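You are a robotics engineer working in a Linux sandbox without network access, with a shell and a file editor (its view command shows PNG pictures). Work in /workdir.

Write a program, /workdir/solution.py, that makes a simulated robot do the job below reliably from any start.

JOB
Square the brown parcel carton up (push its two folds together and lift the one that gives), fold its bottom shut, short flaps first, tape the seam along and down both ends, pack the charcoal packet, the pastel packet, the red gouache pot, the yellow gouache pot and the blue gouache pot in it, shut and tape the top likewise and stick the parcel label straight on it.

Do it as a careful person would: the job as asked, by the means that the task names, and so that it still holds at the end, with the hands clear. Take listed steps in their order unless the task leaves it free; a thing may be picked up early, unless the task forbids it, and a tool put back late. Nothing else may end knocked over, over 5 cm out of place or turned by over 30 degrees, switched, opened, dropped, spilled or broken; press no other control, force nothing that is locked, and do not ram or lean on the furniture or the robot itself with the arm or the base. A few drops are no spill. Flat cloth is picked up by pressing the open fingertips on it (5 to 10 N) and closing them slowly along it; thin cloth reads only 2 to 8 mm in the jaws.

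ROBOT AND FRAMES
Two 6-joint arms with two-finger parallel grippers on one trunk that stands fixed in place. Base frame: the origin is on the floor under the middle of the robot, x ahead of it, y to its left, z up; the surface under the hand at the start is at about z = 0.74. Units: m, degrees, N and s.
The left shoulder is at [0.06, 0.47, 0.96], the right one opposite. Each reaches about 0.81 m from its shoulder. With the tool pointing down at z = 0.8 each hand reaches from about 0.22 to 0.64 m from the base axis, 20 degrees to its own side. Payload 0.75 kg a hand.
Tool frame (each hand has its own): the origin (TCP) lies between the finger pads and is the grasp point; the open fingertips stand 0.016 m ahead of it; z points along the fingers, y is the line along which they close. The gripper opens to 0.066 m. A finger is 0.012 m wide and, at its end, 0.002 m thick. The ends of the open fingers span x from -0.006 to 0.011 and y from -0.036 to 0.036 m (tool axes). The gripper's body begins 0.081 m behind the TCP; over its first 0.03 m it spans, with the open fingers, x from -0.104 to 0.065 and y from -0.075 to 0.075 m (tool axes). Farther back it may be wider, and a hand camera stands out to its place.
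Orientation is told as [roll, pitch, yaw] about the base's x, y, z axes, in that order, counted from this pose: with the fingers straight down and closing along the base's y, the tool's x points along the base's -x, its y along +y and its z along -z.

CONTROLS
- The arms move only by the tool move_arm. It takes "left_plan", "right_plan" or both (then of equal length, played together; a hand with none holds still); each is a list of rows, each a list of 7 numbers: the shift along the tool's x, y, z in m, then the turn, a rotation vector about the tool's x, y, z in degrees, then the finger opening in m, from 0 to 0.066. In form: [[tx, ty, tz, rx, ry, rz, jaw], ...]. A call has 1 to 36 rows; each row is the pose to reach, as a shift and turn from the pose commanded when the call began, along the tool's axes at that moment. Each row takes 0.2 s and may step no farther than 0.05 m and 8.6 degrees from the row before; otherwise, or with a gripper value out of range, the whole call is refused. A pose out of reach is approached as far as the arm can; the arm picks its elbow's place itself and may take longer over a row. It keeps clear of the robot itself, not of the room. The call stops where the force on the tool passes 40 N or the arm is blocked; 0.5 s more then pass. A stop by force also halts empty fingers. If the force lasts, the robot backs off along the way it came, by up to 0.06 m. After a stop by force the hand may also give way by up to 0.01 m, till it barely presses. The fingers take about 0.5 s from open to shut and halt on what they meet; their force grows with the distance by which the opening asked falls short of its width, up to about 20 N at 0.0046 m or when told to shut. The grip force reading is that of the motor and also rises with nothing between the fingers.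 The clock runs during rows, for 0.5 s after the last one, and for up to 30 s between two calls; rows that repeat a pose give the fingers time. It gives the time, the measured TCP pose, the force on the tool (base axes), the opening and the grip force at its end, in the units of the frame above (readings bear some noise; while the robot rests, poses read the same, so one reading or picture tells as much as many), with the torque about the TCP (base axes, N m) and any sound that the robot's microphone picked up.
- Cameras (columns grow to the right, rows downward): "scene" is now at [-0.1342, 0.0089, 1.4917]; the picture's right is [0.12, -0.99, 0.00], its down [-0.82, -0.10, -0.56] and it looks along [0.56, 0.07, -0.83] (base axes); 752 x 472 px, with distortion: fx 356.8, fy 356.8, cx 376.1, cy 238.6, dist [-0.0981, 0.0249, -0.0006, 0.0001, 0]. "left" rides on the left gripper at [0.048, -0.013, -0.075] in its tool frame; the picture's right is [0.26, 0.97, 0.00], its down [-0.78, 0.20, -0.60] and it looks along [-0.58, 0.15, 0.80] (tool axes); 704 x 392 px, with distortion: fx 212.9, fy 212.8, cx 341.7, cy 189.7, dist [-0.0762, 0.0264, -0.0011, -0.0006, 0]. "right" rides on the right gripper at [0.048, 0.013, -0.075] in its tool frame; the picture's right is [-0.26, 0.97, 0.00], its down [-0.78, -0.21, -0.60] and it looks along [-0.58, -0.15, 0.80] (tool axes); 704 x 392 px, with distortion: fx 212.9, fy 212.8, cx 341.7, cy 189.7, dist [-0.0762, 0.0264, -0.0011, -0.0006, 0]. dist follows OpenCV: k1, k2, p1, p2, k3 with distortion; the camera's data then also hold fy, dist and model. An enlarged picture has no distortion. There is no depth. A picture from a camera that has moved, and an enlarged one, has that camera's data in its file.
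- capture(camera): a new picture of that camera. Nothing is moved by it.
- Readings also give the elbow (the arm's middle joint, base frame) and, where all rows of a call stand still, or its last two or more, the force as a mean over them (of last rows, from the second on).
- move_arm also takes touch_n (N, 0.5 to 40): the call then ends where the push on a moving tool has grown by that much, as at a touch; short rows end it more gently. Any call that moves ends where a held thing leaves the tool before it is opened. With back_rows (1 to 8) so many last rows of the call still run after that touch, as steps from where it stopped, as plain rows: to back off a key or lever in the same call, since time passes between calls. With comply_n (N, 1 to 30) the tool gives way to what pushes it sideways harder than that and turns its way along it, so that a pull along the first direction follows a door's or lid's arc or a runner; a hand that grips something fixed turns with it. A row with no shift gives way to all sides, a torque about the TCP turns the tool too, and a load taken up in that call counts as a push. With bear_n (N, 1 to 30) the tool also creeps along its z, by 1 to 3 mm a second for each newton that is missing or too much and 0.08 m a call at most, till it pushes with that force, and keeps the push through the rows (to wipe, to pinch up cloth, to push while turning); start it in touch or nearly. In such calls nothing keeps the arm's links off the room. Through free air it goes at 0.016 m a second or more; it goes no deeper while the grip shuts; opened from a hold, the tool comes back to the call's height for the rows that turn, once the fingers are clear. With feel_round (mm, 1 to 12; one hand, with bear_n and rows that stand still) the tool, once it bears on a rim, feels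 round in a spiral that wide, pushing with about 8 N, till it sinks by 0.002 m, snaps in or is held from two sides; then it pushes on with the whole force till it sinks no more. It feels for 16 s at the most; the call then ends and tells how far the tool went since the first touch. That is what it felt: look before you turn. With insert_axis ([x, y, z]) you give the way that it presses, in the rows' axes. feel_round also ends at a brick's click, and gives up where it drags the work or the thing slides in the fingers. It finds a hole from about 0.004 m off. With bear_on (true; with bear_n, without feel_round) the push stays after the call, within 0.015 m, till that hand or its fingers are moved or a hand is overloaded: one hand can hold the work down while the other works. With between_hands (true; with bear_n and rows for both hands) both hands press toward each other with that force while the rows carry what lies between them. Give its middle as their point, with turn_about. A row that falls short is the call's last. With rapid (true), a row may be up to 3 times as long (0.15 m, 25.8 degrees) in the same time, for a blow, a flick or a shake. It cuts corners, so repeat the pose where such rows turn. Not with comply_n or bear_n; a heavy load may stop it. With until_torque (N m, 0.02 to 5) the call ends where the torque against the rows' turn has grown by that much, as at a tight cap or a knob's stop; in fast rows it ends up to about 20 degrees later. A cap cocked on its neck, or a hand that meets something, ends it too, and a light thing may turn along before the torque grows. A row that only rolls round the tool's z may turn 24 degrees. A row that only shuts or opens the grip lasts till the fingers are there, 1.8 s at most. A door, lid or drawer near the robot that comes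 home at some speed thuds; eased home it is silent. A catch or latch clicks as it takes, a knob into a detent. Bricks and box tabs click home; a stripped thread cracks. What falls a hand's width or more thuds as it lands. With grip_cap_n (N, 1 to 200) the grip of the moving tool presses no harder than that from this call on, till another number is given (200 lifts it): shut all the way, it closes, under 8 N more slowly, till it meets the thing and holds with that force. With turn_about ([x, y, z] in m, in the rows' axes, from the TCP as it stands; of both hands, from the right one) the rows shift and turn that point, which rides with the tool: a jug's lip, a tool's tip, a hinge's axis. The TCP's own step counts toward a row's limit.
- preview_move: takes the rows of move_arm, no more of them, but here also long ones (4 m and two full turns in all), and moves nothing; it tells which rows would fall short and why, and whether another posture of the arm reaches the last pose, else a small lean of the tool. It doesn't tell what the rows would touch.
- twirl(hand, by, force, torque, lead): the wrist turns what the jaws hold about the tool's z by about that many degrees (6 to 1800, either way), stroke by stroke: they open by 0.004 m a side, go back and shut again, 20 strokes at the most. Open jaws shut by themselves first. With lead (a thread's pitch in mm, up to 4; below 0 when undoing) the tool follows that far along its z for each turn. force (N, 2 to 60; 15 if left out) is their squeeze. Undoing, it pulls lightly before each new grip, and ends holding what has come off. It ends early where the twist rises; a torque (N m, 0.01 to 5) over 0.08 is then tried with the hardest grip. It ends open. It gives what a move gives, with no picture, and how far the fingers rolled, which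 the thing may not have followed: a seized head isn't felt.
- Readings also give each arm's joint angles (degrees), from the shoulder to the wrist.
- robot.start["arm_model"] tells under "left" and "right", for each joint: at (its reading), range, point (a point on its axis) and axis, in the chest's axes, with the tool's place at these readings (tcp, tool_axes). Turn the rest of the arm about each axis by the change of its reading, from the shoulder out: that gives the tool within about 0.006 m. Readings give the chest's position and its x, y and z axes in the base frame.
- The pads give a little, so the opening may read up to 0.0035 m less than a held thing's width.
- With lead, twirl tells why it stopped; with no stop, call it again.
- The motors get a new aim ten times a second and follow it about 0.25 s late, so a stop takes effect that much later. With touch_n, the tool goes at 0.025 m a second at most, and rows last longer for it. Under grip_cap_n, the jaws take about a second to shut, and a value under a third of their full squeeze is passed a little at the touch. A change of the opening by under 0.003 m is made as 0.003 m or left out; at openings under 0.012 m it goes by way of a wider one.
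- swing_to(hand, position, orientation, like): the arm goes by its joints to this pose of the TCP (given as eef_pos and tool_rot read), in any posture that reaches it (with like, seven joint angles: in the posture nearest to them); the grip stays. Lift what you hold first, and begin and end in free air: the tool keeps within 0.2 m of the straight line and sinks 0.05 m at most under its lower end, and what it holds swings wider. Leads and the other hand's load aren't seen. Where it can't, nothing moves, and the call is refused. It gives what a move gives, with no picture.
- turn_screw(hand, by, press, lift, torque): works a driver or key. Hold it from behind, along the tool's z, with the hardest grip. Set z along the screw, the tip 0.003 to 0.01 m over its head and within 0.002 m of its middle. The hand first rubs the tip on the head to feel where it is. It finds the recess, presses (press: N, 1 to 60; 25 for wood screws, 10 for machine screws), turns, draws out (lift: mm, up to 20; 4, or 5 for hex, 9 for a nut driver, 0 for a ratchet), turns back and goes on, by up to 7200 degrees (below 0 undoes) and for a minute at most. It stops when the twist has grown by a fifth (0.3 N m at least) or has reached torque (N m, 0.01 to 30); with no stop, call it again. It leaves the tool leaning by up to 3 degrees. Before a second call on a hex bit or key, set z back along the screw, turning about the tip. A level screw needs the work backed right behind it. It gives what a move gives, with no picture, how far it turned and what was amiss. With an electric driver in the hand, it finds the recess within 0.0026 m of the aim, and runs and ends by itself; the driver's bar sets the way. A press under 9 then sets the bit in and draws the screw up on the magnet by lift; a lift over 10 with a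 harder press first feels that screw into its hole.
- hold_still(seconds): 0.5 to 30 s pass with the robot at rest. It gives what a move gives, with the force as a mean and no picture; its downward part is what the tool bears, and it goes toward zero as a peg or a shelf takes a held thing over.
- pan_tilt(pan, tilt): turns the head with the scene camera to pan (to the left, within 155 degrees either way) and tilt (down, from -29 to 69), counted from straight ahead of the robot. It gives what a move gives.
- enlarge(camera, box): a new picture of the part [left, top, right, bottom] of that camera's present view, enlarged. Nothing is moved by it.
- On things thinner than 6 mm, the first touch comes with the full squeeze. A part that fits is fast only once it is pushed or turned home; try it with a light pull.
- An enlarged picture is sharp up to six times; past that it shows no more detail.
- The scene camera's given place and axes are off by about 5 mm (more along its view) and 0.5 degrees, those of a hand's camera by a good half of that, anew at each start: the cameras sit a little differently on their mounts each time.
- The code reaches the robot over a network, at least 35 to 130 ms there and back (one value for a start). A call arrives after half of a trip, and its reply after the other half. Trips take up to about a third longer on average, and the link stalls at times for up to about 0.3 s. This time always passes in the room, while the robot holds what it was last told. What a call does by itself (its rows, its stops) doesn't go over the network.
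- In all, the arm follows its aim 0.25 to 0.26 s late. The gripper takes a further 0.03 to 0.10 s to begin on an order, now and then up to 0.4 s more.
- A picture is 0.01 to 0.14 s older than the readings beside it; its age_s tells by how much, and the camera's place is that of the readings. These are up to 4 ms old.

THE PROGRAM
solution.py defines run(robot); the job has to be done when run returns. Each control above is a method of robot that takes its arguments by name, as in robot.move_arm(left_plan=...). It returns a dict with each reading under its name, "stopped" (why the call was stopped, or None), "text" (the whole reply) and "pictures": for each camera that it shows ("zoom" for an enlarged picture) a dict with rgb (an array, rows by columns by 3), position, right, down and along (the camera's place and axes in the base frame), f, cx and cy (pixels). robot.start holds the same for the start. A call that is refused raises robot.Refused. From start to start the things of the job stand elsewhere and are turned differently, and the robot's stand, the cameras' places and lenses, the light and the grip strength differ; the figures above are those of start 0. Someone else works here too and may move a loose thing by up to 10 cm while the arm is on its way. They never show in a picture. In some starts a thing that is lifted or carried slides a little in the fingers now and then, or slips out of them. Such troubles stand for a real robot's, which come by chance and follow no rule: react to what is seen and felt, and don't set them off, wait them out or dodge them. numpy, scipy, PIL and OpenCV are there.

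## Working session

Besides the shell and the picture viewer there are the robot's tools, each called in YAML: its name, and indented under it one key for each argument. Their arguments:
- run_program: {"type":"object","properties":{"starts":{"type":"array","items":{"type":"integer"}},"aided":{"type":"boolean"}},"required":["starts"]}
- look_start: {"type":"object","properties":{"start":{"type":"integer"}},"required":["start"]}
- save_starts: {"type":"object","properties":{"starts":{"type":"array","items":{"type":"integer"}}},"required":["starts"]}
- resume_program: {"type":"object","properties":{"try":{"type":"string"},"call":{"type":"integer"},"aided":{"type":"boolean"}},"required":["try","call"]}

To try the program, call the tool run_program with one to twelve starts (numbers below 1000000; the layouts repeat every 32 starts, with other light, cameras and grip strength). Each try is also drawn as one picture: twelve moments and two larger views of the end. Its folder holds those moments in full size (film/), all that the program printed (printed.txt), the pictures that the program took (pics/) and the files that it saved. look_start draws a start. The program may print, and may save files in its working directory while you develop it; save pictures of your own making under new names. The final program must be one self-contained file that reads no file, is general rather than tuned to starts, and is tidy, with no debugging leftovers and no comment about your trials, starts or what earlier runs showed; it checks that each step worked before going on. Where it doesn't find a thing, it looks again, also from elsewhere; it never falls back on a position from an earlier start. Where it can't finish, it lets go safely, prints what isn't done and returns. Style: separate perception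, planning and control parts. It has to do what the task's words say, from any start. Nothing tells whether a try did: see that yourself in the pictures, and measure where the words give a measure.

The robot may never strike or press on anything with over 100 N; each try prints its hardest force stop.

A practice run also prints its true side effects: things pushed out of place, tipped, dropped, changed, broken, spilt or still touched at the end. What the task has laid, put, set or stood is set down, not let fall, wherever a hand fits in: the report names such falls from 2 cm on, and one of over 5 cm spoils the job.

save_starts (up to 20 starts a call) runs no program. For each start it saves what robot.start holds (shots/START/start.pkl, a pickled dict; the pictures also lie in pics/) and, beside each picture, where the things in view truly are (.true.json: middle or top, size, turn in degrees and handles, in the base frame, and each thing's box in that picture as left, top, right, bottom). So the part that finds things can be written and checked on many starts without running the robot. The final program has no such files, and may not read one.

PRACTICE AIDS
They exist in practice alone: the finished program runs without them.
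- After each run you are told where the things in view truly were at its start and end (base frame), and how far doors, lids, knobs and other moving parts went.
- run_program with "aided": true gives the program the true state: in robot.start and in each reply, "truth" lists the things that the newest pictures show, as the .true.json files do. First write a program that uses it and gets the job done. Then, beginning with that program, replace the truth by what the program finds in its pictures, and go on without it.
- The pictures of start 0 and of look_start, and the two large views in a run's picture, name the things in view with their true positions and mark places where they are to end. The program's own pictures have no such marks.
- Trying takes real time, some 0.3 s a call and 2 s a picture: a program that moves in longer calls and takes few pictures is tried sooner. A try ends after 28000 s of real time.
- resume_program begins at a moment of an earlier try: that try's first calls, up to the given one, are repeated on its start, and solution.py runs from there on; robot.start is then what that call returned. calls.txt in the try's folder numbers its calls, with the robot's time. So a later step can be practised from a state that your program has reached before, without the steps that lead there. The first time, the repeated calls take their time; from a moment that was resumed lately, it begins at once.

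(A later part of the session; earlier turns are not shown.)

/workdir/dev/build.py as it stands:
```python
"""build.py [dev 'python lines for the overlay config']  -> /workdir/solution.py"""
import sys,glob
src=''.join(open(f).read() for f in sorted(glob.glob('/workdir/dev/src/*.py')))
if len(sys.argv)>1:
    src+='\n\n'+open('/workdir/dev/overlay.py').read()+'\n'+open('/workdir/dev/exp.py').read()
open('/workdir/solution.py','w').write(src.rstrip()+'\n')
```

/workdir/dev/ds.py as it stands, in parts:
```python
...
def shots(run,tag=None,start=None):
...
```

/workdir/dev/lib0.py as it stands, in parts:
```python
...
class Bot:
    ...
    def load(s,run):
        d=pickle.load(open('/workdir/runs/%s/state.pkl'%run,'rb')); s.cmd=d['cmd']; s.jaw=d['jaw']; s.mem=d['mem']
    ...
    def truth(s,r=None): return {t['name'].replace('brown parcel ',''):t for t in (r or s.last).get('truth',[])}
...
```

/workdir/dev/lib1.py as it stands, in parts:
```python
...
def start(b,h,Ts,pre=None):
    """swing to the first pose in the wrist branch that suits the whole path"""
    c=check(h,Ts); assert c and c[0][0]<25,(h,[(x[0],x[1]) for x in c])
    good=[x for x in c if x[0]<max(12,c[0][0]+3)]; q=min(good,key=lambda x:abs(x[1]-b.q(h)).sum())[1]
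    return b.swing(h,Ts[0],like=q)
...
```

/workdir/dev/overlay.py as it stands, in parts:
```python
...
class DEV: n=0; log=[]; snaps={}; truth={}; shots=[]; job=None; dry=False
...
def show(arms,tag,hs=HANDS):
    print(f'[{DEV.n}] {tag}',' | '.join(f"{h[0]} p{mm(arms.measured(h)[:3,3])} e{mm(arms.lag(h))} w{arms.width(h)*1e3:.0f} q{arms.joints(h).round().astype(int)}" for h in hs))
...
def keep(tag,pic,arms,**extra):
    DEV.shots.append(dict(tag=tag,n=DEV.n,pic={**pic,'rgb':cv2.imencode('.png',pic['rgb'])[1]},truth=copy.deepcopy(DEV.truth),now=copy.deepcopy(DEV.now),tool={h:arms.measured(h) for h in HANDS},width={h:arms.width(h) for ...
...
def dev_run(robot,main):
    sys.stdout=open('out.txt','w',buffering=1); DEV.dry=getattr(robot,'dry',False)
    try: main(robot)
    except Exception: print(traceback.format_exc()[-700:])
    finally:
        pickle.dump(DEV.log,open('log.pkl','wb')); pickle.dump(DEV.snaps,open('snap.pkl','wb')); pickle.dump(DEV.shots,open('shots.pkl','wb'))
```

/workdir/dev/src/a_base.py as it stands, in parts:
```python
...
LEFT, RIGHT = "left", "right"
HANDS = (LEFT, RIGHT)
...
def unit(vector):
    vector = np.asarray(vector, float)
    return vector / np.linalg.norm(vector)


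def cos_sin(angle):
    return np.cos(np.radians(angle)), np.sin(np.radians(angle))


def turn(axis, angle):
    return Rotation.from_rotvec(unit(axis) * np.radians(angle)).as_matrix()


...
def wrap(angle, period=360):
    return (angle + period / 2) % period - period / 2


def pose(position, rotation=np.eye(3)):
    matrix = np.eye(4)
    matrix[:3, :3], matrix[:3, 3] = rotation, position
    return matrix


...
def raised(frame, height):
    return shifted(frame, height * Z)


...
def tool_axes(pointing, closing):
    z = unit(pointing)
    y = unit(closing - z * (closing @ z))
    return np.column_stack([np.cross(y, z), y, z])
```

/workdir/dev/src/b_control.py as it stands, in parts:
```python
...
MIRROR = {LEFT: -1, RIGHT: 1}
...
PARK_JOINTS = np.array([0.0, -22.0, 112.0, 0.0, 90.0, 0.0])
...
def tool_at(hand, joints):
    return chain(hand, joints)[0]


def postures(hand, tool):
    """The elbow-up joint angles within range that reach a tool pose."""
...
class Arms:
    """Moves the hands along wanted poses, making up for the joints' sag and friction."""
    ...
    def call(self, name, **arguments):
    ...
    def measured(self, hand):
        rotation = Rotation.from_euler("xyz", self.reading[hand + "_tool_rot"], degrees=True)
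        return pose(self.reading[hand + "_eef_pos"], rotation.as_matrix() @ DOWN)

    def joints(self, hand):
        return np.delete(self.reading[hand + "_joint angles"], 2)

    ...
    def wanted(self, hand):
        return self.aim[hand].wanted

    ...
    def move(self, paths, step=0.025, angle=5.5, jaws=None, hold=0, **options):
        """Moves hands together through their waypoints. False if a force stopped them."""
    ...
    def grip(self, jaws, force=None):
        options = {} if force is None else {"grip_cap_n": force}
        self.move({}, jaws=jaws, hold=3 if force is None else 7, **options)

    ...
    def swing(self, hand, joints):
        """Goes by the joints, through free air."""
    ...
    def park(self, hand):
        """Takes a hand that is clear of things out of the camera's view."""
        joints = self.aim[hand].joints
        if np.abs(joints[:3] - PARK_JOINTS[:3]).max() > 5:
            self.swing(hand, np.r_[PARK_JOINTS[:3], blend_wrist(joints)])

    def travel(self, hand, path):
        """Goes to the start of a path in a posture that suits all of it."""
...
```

View /workdir/dev/a.png

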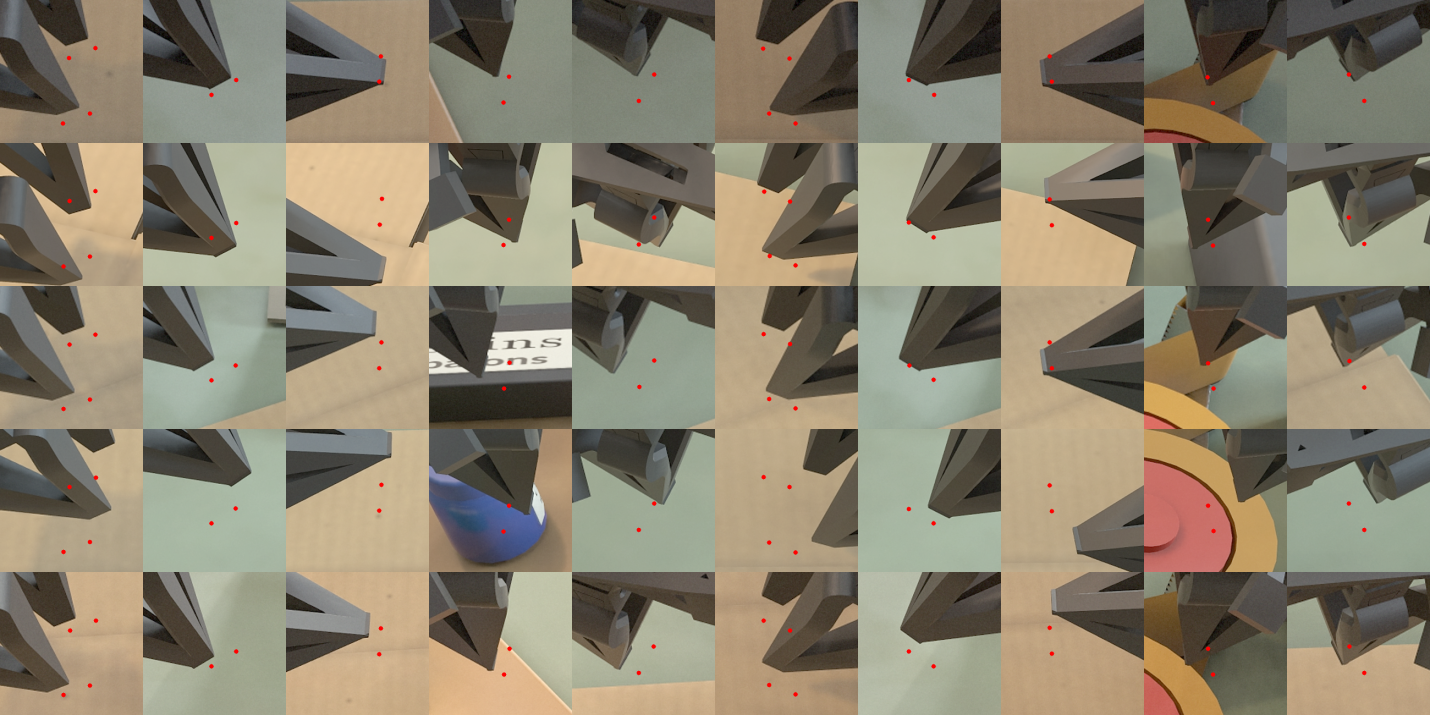

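```bash
cd /workdir/dev && ls ../runs/042_start9/pics | head -12; python3 - <<'E'
from ds import *
s=shots(42,'goods',9)[0]; print(list(s['now'].items())[:2]); print({k:v for k,v in s['pic'].items() if k!='rgb'})
st=pickle.load(open('/workdir/shots/9/start.pkl','rb')); print(st['arm_model']['left'])
E
cat ../shots/9/pics/*left.true.json | head -c 600
```

```text
000_left.json
000_left.png
000_right.json
000_right.png
000_scene.json
000_scene.png
004_scene.json
004_scene.png
005_zoom.json
005_zoom.png
006_zoom.json
006_zoom.png
[('carton', {'name': 'brown parcel carton', 'centre': [0.339, 0.105, 0.742], 'size': [0.24, 0.101, 0.004], 'yaw': -90.0, 'tilt': 0, 'foot_top_z': [0.74, 0.743]}), ('charcoal packet', {'name': 'charcoal packet', 'centre': [0.316, 0.402, 0.76], 'size': [0.14, 0.045, 0.024], 'yaw': 75.0, 'tilt': 0, 'foot_top_z': [0.748, 0.772]})]
{'position': array([-0.134,  0.   ,  1.492]), 'right': array([ 0.001, -1.   ,  0.   ]), 'down': array([-0.828, -0.001, -0.56 ]), 'along': array([ 0.56 ,  0.001, -0.828]), 'f': 973.5, 'cx': 853.1, 'cy': 255.1, 'age_s': 0.027}
{'at': [14.4, -3.02, 0.0, 96.67, 0.04, 86.9, 14.27], 'range': [[-175.0, 175.0], [-104.0, 70.0], [0.0, 0.0], [2.0, 178.0], [-175.0, 175.0], [-105.0, 126.0], [-175.0, 175.0]], 'point': [[0.06, 0.47, -0.048], [0.06, 0.47, 0.0], [0.06, 0.47, 0.0], [0.1023, 0.4591, 0.3027], [0.2956, 0.4095, 0.29], [0.3923, 0.3847, 0.2836], [0.3913, 0.3849, 0.1788]], 'axis': [[0.0, 0.0, -1.0], [0.2487, 0.9686, 0.0], [0.0, 0.0, 0.0], [0.2487, 0.9686, 0.0], [-0.9666, 0.2482, 0.0638], [0.2486, 0.9686, -0.0007], [0.0096, -0.0017, 1.0]], 'slides': [False, False, False, False, False, False, False], 'tcp': [0.3904, 0.385, 0.0838], 'tool_axes': [[-1.0, 0.0014, 0.0089], [0.0014, 1.0, 0.0017], [-0.0088, 0.0017, -1.0]]}
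{"time_s": 0.0, "things": [{"name": "brown parcel carton", "centre": [0.339, 0.105, 0.742], "size": [0.24, 0.101, 0.004], "yaw": -90.0, "tilt": 0, "foot_top_z": [0.74, 0.743], "box": [248, -35, 253, 55]}, {"name": "charcoal packet", "centre": [0.316, 0.402, 0.76], "size": [0.14, 0.045, 0.024], "yaw": 75.0, "tilt": 0, "foot_top_z": [0.748, 0.772], "box": [322, -19, 426, 78]}, {"name": "brown parcel carton inside", "top": [0.294, 0.105, 0.828], "size": [0.228, 0.158], "yaw": -90.0}, {"name": "pastel packet", "centre": [0.398, 0.38, 0.759], "size": [0.085, 0.045, 0.022], "yaw": 75.0, "tilt": 0, "
```

```bash
cd /workdir && cat > dev/exp.py <<'E'
def proj(c,P):
    P=np.atleast_2d(P)-c['position']; z=P@c['along']; x=P@c['right']/z; y=P@c['down']/z
    k1,k2=c.get('dist',[0,0])[:2]; r=x*x+y*y; g=1+k1*r+k2*r*r
    return np.column_stack([c['f']*x*g+c['cx'],c['f']*y*g+c['cy']])
def aimR(d,e): return tool_axes(unit(d)*cos_sin(e)[0]-Z*cos_sin(e)[1],np.cross(Z,d))
def main(robot):
    A=Arms(robot)
    for h in HANDS: A.swing(h,PARK_JOINTS)
    A.call('pan_tilt',pan=0,tilt=56)
    cam=A.call('capture',camera='scene')['pictures']['scene']; keep('all',cam,A)
    def zoom(tag,P,r):
        (u,v),=proj(cam,P); w=cam['f']*r/((np.array(P)-cam['position'])@cam['along']); h=w*472/752
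        keep(tag,A.call('enlarge',camera='scene',box=[int(max(0,u-w)),int(max(0,v-h)),int(min(752,u+w)),int(min(472,v+h))])['pictures']['zoom'],A)
    zoom('flat',[.37,.03,.75],.36); zoom('goods',[.38,.42,.76],.32); zoom('gun',[.36,-.36,.77],.30)
    rng=np.random.default_rng(1)
    def postures_(h,n,emax):
        s=-MIRROR[h]; out=[]
        while len(out)<n:
            P=rng.uniform([.33,-.02,.86],[.5,.2,1.0])*[1,s,1]; az=rng.uniform(-120,-30)*s; e=rng.uniform(5,emax)
            T=pose(P,aimR(np.r_[cos_sin(az),0],e)@turn(Z,rng.uniform(-180,180))); q=postures(h,T)
            if q and e*.002+P[2]>.93:
                q=q[rng.integers(len(q))]
                if q[2]>50 and abs(q[4])>20 and abs(q[3])<130 and abs(q[5])<160: out.append(q)
        return out
    t=DEV.truth.get('pastel packet',dict(centre=[.4,.4,.76],yaw=0)); d=np.r_[cos_sin(wrap(t['yaw']+60,180)-60),0]
    T=pose(np.array(t['centre'])+.008*Z,aimR(d,90)); A.travel(LEFT,[raised(T,.1),T]); A.move({LEFT:T},step=.012); A.grip({LEFT:0},20); show(A,'grip',[LEFT]); A.move({LEFT:raised(T,.22)})
    A.call('capture',camera='left'); A.call('capture',camera='scene'); DEV.a=DEV.n
    for q in postures_(LEFT,26,90):
        A.travel(LEFT,[tool_at(LEFT,q)]) if 0 else (A.park(LEFT),A.swing(LEFT,np.r_[PARK_JOINTS[:3],q[3:]]),A.swing(LEFT,q)); A.move({LEFT:A.wanted(LEFT)},hold=1); DEV.log[-1][2]['mark']=1
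    A.park(LEFT); A.travel(LEFT,[raised(T,.2),T]); A.move({LEFT:T},step=.012); A.grip({LEFT:.06}); A.move({LEFT:raised(T,.2)})
    for h in HANDS:
        A.grip({h:.04})
        for q in postures_(h,12,65):
            A.park(h); A.swing(h,np.r_[PARK_JOINTS[:3],q[3:]]); A.swing(h,q); A.move({h:A.wanted(h)},hold=1); zoom('tip'+h,A.measured(h)[:3,3],.11); DEV.shots[-1]['q']=A.joints(h)
        A.park(h)
    zoom('none',[.8,0,.74],.05)
def run(robot): dev_run(robot,main)
E
python3 dev/build.py dev && python3 dev/dry.py
```

```text
[10] grip l p[400 400 768] e[0 0 0] w66 q[ 12  23 121   0  35  12]
```

run_program:
  starts: [5,9,13]
  aided: true

```text
start 5: the program ran to its end; ended at 15 s after 15 calls; force stops 0; side effects: wj pastels is still touched; picture: runs/043_start5/film.png
truly, at the start (base frame, m): charcoal packet middle [0.528, 0.525, 0.76], turned -59.0 degrees; brown parcel carton inside top [0.344, 0.167, 0.828], turned -107.0 degrees; pastel packet middle [0.456, 0.481, 0.759], turned -59.0 degrees; red gouache pot middle [0.338, 0.357, 0.774], turned -59.0 degrees; yellow gouache pot middle [0.291, 0.434, 0.774], turned -59.0 degrees; blue gouache pot middle [0.379, 0.434, 0.774], turned -59.0 degrees; parcel label middle [0.418, -0.401, 0.815], turned -92.0 degrees; brown parcel carton back bottom flap middle [0.248, 0.018, 0.752], turned to 0.0 degrees (shut 90.0, open 0.0); brown parcel carton back wall middle [0.338, -0.009, 0.752], turned to 178.0 degrees (shut 90.0, open 0.0); brown parcel carton back top flap middle [0.428, -0.036, 0.752], turned to 0.0 degrees (shut 90.0, open 0.0); brown parcel carton front bottom flap middle [0.297, 0.181, 0.742], turned to 0.0 degrees (shut 90.0, open 0.0); brown parcel carton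 left bottom flap middle [0.311, 0.213, 0.749], turned to 0.0 degrees (shut 90.0, open 0.0); brown parcel carton left wall middle [0.397, 0.187, 0.749], turned to 2.0 degrees (shut 90.0, open 0.0); brown parcel carton front top flap middle [0.477, 0.127, 0.742], turned to 0.0 degrees (shut 90.0, open 0.0); brown parcel carton left top flap middle [0.483, 0.161, 0.749], turned to 0.0 degrees (shut 90.0, open 0.0); parcel goods board middle [0.421, 0.46, 0.744], turned -59.0 degrees
truly, at the end (base frame, m): charcoal packet middle [0.528, 0.525, 0.76], turned -59.0 degrees; brown parcel carton inside top [0.344, 0.167, 0.828], turned -107.0 degrees; pastel packet middle [0.345, 0.475, 1.058], turned -60.0 degrees; red gouache pot middle [0.338, 0.357, 0.774], turned -59.0 degrees; yellow gouache pot middle [0.291, 0.434, 0.774], turned -59.0 degrees; blue gouache pot middle [0.379, 0.434, 0.774], turned -59.0 degrees; parcel label middle [0.418, -0.401, 0.815], turned -92.0 degrees; label feeder middle [0.444, -0.402, 0.777], turned -92.0 degrees; parcel goods board middle [0.421, 0.46, 0.744], turned -59.0 degrees; red tape gun middle [0.418, -0.254, 0.769], turned -2.0 degrees; brown parcel carton left bottom flap middle [0.311, 0.213, 0.749], turned to 0.0 degrees (shut 90.0, open 0.0); brown parcel carton left wall middle [0.397, 0.187, 0.749], turned to 2.0 degrees (shut 90.0, open 0.0); brown parcel carton front bottom flap middle [0.297, 0.181, 0.742], turned to 0.0 degrees (shut 90.0, open 0.0)
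truly, parts that move: brown parcel carton back bottom flap turns from 90 (shut) to 0 (open) degrees: 0 at the start, 0 to 0 on the way, 0 at the end; brown parcel carton back wall turns from 90 (shut) to 0 (open) degrees: 178 at the start, 178 to 178 on the way, 178 at the end; brown parcel carton back top flap turns from 90 (shut) to 0 (open) degrees: 0 at the start, 0 to 0 on the way, 0 at the end; brown parcel carton front bottom flap turns from 90 (shut) to 0 (open) degrees: 0 at the start, 0 to 0 on the way, 0 at the end; brown parcel carton left bottom flap turns from 90 (shut) to 0 (open) degrees: 0 at the start, 0 to 0 on the way, 0 at the end; brown parcel carton left wall turns from 90 (shut) to 0 (open) degrees: 2 at the start, 2 to 2 on the way, 2 at the end; brown parcel carton front top flap turns from 90 (shut) to 0 (open) degrees: 0 at the start, 0 to 0 on the way, 0 at the end; brown parcel carton left top flap turns from 90 (shut) to 0 (open) degrees: 0 at the start, 0 to 0 on the way, 0 at the end

start 9: the program ran to its end; ended at 16 s after 15 calls; force stops 0; side effects: wj pastels is still touched; picture: runs/043_start9/film.png
truly, at the start (base frame, m): brown parcel carton middle [0.339, 0.105, 0.742], turned -90.0 degrees; charcoal packet middle [0.316, 0.402, 0.76], turned 75.0 degrees; brown parcel carton inside top [0.294, 0.105, 0.828], turned -90.0 degrees; pastel packet middle [0.398, 0.38, 0.759], turned 75.0 degrees; red gouache pot middle [0.569, 0.38, 0.774], turned 75.0 degrees; yellow gouache pot middle [0.545, 0.293, 0.774], turned 75.0 degrees; blue gouache pot middle [0.485, 0.356, 0.774], turned 75.0 degrees; parcel label middle [0.481, -0.475, 0.815], turned -80.0 degrees; brown parcel carton back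 wall middle [0.339, -0.064, 0.752], turned to 178.0 degrees (shut 90.0, open 0.0); brown parcel carton back top flap middle [0.433, -0.064, 0.752], turned to 0.0 degrees (shut 90.0, open 0.0); brown parcel carton back bottom flap middle [0.245, -0.065, 0.752], turned to 0.0 degrees (shut 90.0, open 0.0); brown parcel carton left wall middle [0.339, 0.141, 0.749], turned to 2.0 degrees (shut 90.0, open 0.0); brown parcel carton front top flap middle [0.433, 0.106, 0.742], turned to 0.0 degrees (shut 90.0, open 0.0); brown parcel carton left top flap middle [0.429, 0.141, 0.749], turned to 0.0 degrees (shut 90.0, open 0.0); brown parcel carton front bottom flap middle [0.245, 0.105, 0.742], turned to 0.0 degrees (shut 90.0, open 0.0); brown parcel carton left bottom flap middle [0.249, 0.14, 0.749], turned to 0.0 degrees (shut 90.0, open 0.0)
truly, at the end (base frame, m): charcoal packet middle [0.316, 0.402, 0.76], turned 75.0 degrees; brown parcel carton inside top [0.294, 0.105, 0.828], turned -90.0 degrees; pastel packet middle [0.354, 0.467, 1.057], turned 89.0 degrees; red gouache pot middle [0.569, 0.38, 0.774], turned 75.0 degrees; yellow gouache pot middle [0.545, 0.293, 0.774], turned 75.0 degrees; blue gouache pot middle [0.485, 0.356, 0.774], turned 75.0 degrees; parcel label middle [0.481, -0.475, 0.815], turned -80.0 degrees; parcel goods board middle [0.437, 0.369, 0.744], turned 75.0 degrees; label feeder middle [0.507, -0.47, 0.777], turned -80.0 degrees; red tape gun middle [0.408, -0.287, 0.769], turned 2.0 degrees
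truly, parts that move: brown parcel carton back wall turns from 90 (shut) to 0 (open) degrees: 178 at the start, 178 to 178 on the way, 178 at the end; brown parcel carton back top flap turns from 90 (shut) to 0 (open) degrees: 0 at the start, 0 to 0 on the way, 0 at the end; brown parcel carton back bottom flap turns from 90 (shut) to 0 (open) degrees: 0 at the start, 0 to 0 on the way, 0 at the end; brown parcel carton left wall turns from 90 (shut) to 0 (open) degrees: 2 at the start, 2 to 2 on the way, 2 at the end; brown parcel carton front top flap turns from 90 (shut) to 0 (open) degrees: 0 at the start, 0 to 0 on the way, 0 at the end; brown parcel carton left top flap turns from 90 (shut) to 0 (open) degrees: 0 at the start, 0 to 0 on the way, 0 at the end; brown parcel carton front bottom flap turns from 90 (shut) to 0 (open) degrees: 0 at the start, 0 to 0 on the way, 0 at the end; brown parcel carton left bottom flap turns from 90 (shut) to 0 (open) degrees: 0 at the start, 0 to 0 on the way, 0 at the end

start 13: the program ran to its end; ended at 17 s after 15 calls; force stops 0; side effects: wj pastels is still touched; picture: runs/043_start13/film.png
truly, at the start (base frame, m): charcoal packet middle [0.529, 0.479, 0.76], turned -47.0 degrees; brown parcel carton inside top [0.342, 0.083, 0.828], turned -88.0 degrees; pastel packet middle [0.467, 0.421, 0.759], turned -47.0 degrees; red gouache pot middle [0.377, 0.276, 0.774], turned -47.0 degrees; yellow gouache pot middle [0.316, 0.341, 0.774], turned -47.0 degrees; blue gouache pot middle [0.401, 0.36, 0.774], turned -47.0 degrees; parcel label middle [0.48, -0.47, 0.815], turned -72.0 degrees; brown parcel carton back wall middle [0.394, -0.085, 0.752], turned to 178.0 degrees (shut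 90.0, open 0.0); brown parcel carton back bottom flap middle [0.3, -0.089, 0.752], turned to 0.0 degrees (shut 90.0, open 0.0); brown parcel carton front bottom flap middle [0.293, 0.081, 0.742], turned to 0.0 degrees (shut 90.0, open 0.0); brown parcel carton left wall middle [0.385, 0.12, 0.749], turned to 2.0 degrees (shut 90.0, open 0.0); brown parcel carton left bottom flap middle [0.296, 0.116, 0.749], turned to 0.0 degrees (shut 90.0, open 0.0); brown parcel carton back top flap middle [0.488, -0.081, 0.752], turned to 0.0 degrees (shut 90.0, open 0.0); brown parcel carton front top flap middle [0.481, 0.089, 0.742], turned to 0.0 degrees (shut 90.0, open 0.0); brown parcel carton left top flap middle [0.475, 0.124, 0.749], turned to 0.0 degrees (shut 90.0, open 0.0); parcel goods board middle [0.438, 0.394, 0.744], turned -47.0 degrees
truly, at the end (base frame, m): brown parcel carton middle [0.387, 0.085, 0.742], turned -88.0 degrees; charcoal packet middle [0.529, 0.479, 0.76], turned -47.0 degrees; brown parcel carton inside top [0.342, 0.083, 0.828], turned -88.0 degrees; pastel packet middle [0.342, 0.47, 1.054], turned -40.0 degrees; red gouache pot middle [0.377, 0.276, 0.774], turned -47.0 degrees; yellow gouache pot middle [0.316, 0.341, 0.774], turned -47.0 degrees; blue gouache pot middle [0.402, 0.36, 0.774], turned -47.0 degrees; parcel label middle [0.48, -0.47, 0.815], turned -72.0 degrees; parcel goods board middle [0.438, 0.394, 0.744], turned -47.0 degrees; label feeder middle [0.505, -0.462, 0.777], turned -72.0 degrees; red tape gun middle [0.387, -0.277, 0.769], turned -11.0 degrees
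truly, parts that move: brown parcel carton back wall turns from 90 (shut) to 0 (open) degrees: 178 at the start, 178 to 178 on the way, 178 at the end; brown parcel carton back bottom flap turns from 90 (shut) to 0 (open) degrees: 0 at the start, 0 to 0 on the way, 0 at the end; brown parcel carton front bottom flap turns from 90 (shut) to 0 (open) degrees: 0 at the start, 0 to 0 on the way, 0 at the end; brown parcel carton left wall turns from 90 (shut) to 0 (open) degrees: 2 at the start, 2 to 2 on the way, 2 at the end; brown parcel carton left bottom flap turns from 90 (shut) to 0 (open) degrees: 0 at the start, 0 to 0 on the way, 0 at the end; brown parcel carton back top flap turns from 90 (shut) to 0 (open) degrees: 0 at the start, 0 to 0 on the way, 0 at the end; brown parcel carton front top flap turns from 90 (shut) to 0 (open) degrees: 0 at the start, 0 to 0 on the way, 0 at the end; brown parcel carton left top flap turns from 90 (shut) to 0 (open) degrees: 0 at the start, 0 to 0 on the way, 0 at the end
```

```bash
cd /workdir && cat runs/043_start9/out.txt; tail -5 runs/043_start9/calls.txt; cat dev/exp.py
```

```text
[10] grip l p[397 380 767] e[-1  0  0] w44 q[ 15  24 121   0  36 -90]
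wing(LEFT,np.r_[PARK_JOINTS[:3],q[3:]]),A.swing(LEFT,q)); A.move({LEFT:A.wanted(LEFT)},hold=1); DEV.log[-1][2]['mark']=1
                                                             ~~~~~~~^^^^^^^^^^^^^^^^^^^^^^^^^^^^^^^^^^^
  File "solution.py", line 363, in swing
    reply = self.call("swing_to", hand=hand, position=aim.command[:3, 3].tolist(),
                      orientation=angles.tolist(), like=np.insert(joints, 2, 0).tolist())
  File "solution.py", line 418, in _dcall
    r=_call(s,name,**kw); DEV.n+=1
  File "solution.py", line 267, in call
    raise Trouble(f"{name} was refused: {refusal}") from refusal
<run_path>.Trouble: swing_to was refused: it found no way there; nothing moved

10 12.2 s move_arm
11 14.6 s move_arm
12 14.7 s capture
13 14.8 s capture
14 16.0 s swing_to
def proj(c,P):
    P=np.atleast_2d(P)-c['position']; z=P@c['along']; x=P@c['right']/z; y=P@c['down']/z
    k1,k2=c.get('dist',[0,0])[:2]; r=x*x+y*y; g=1+k1*r+k2*r*r
    return np.column_stack([c['f']*x*g+c['cx'],c['f']*y*g+c['cy']])
def aimR(d,e): return tool_axes(unit(d)*cos_sin(e)[0]-Z*cos_sin(e)[1],np.cross(Z,d))
def main(robot):
    A=Arms(robot)
    for h in HANDS: A.swing(h,PARK_JOINTS)
    A.call('pan_tilt',pan=0,tilt=56)
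    cam=A.call('capture',camera='scene')['pictures']['scene']; keep('all',cam,A)
    def zoom(tag,P,r):
        (u,v),=proj(cam,P); w=cam['f']*r/((np.array(P)-cam['position'])@cam['along']); h=w*472/752
        keep(tag,A.call('enlarge',camera='scene',box=[int(max(0,u-w)),int(max(0,v-h)),int(min(752,u+w)),int(min(472,v+h))])['pictures']['zoom'],A)
    zoom('flat',[.37,.03,.75],.36); zoom('goods',[.38,.42,.76],.32); zoom('gun',[.36,-.36,.77],.30)
    rng=np.random.default_rng(1)
    def postures_(h,n,emax):
        s=-MIRROR[h]; out=[]
        while len(out)<n:
            P=rng.uniform([.33,-.02,.86],[.5,.2,1.0])*[1,s,1]; az=rng.uniform(-120,-30)*s; e=rng.uniform(5,emax)
            T=pose(P,aimR(np.r_[cos_sin(az),0],e)@turn(Z,rng.uniform(-180,180))); q=postures(h,T)
            if q and e*.002+P[2]>.93:
                q=q[rng.integers(len(q))]
                if q[2]>50 and abs(q[4])>20 and abs(q[3])<130 and abs(q[5])<160: out.append(q)
        return out
    t=DEV.truth.get('pastel packet',dict(centre=[.4,.4,.76],yaw=0)); d=np.r_[cos_sin(wrap(t['yaw']+60,180)-60),0]
    T=pose(np.array(t['centre'])+.008*Z,aimR(d,90)); A.travel(LEFT,[raised(T,.1),T]); A.move({LEFT:T},step=.012); A.grip({LEFT:0},20); show(A,'grip',[LEFT]); A.move({LEFT:raised(T,.22)})
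    A.call('capture',camera='left'); A.call('capture',camera='scene'); DEV.a=DEV.n
    for q in postures_(LEFT,26,90):
        A.travel(LEFT,[tool_at(LEFT,q)]) if 0 else (A.park(LEFT),A.swing(LEFT,np.r_[PARK_JOINTS[:3],q[3:]]),A.swing(LEFT,q)); A.move({LEFT:A.wanted(LEFT)},hold=1); DEV.log[-1][2]['mark']=1
    A.park(LEFT); A.travel(LEFT,[raised(T,.2),T]); A.move({LEFT:T},step=.012); A.grip({LEFT:.06}); A.move({LEFT:raised(T,.2)})
    for h in HANDS:
        A.grip({h:.04})
        for q in postures_(h,12,65):
            A.park(h); A.swing(h,np.r_[PARK_JOINTS[:3],q[3:]]); A.swing(h,q); A.move({h:A.wanted(h)},hold=1); zoom('tip'+h,A.measured(h)[:3,3],.11); DEV.shots[-1]['q']=A.joints(h)
        A.park(h)
    zoom('none',[.8,0,.74],.05)
def run(robot): dev_run(robot,main)
```

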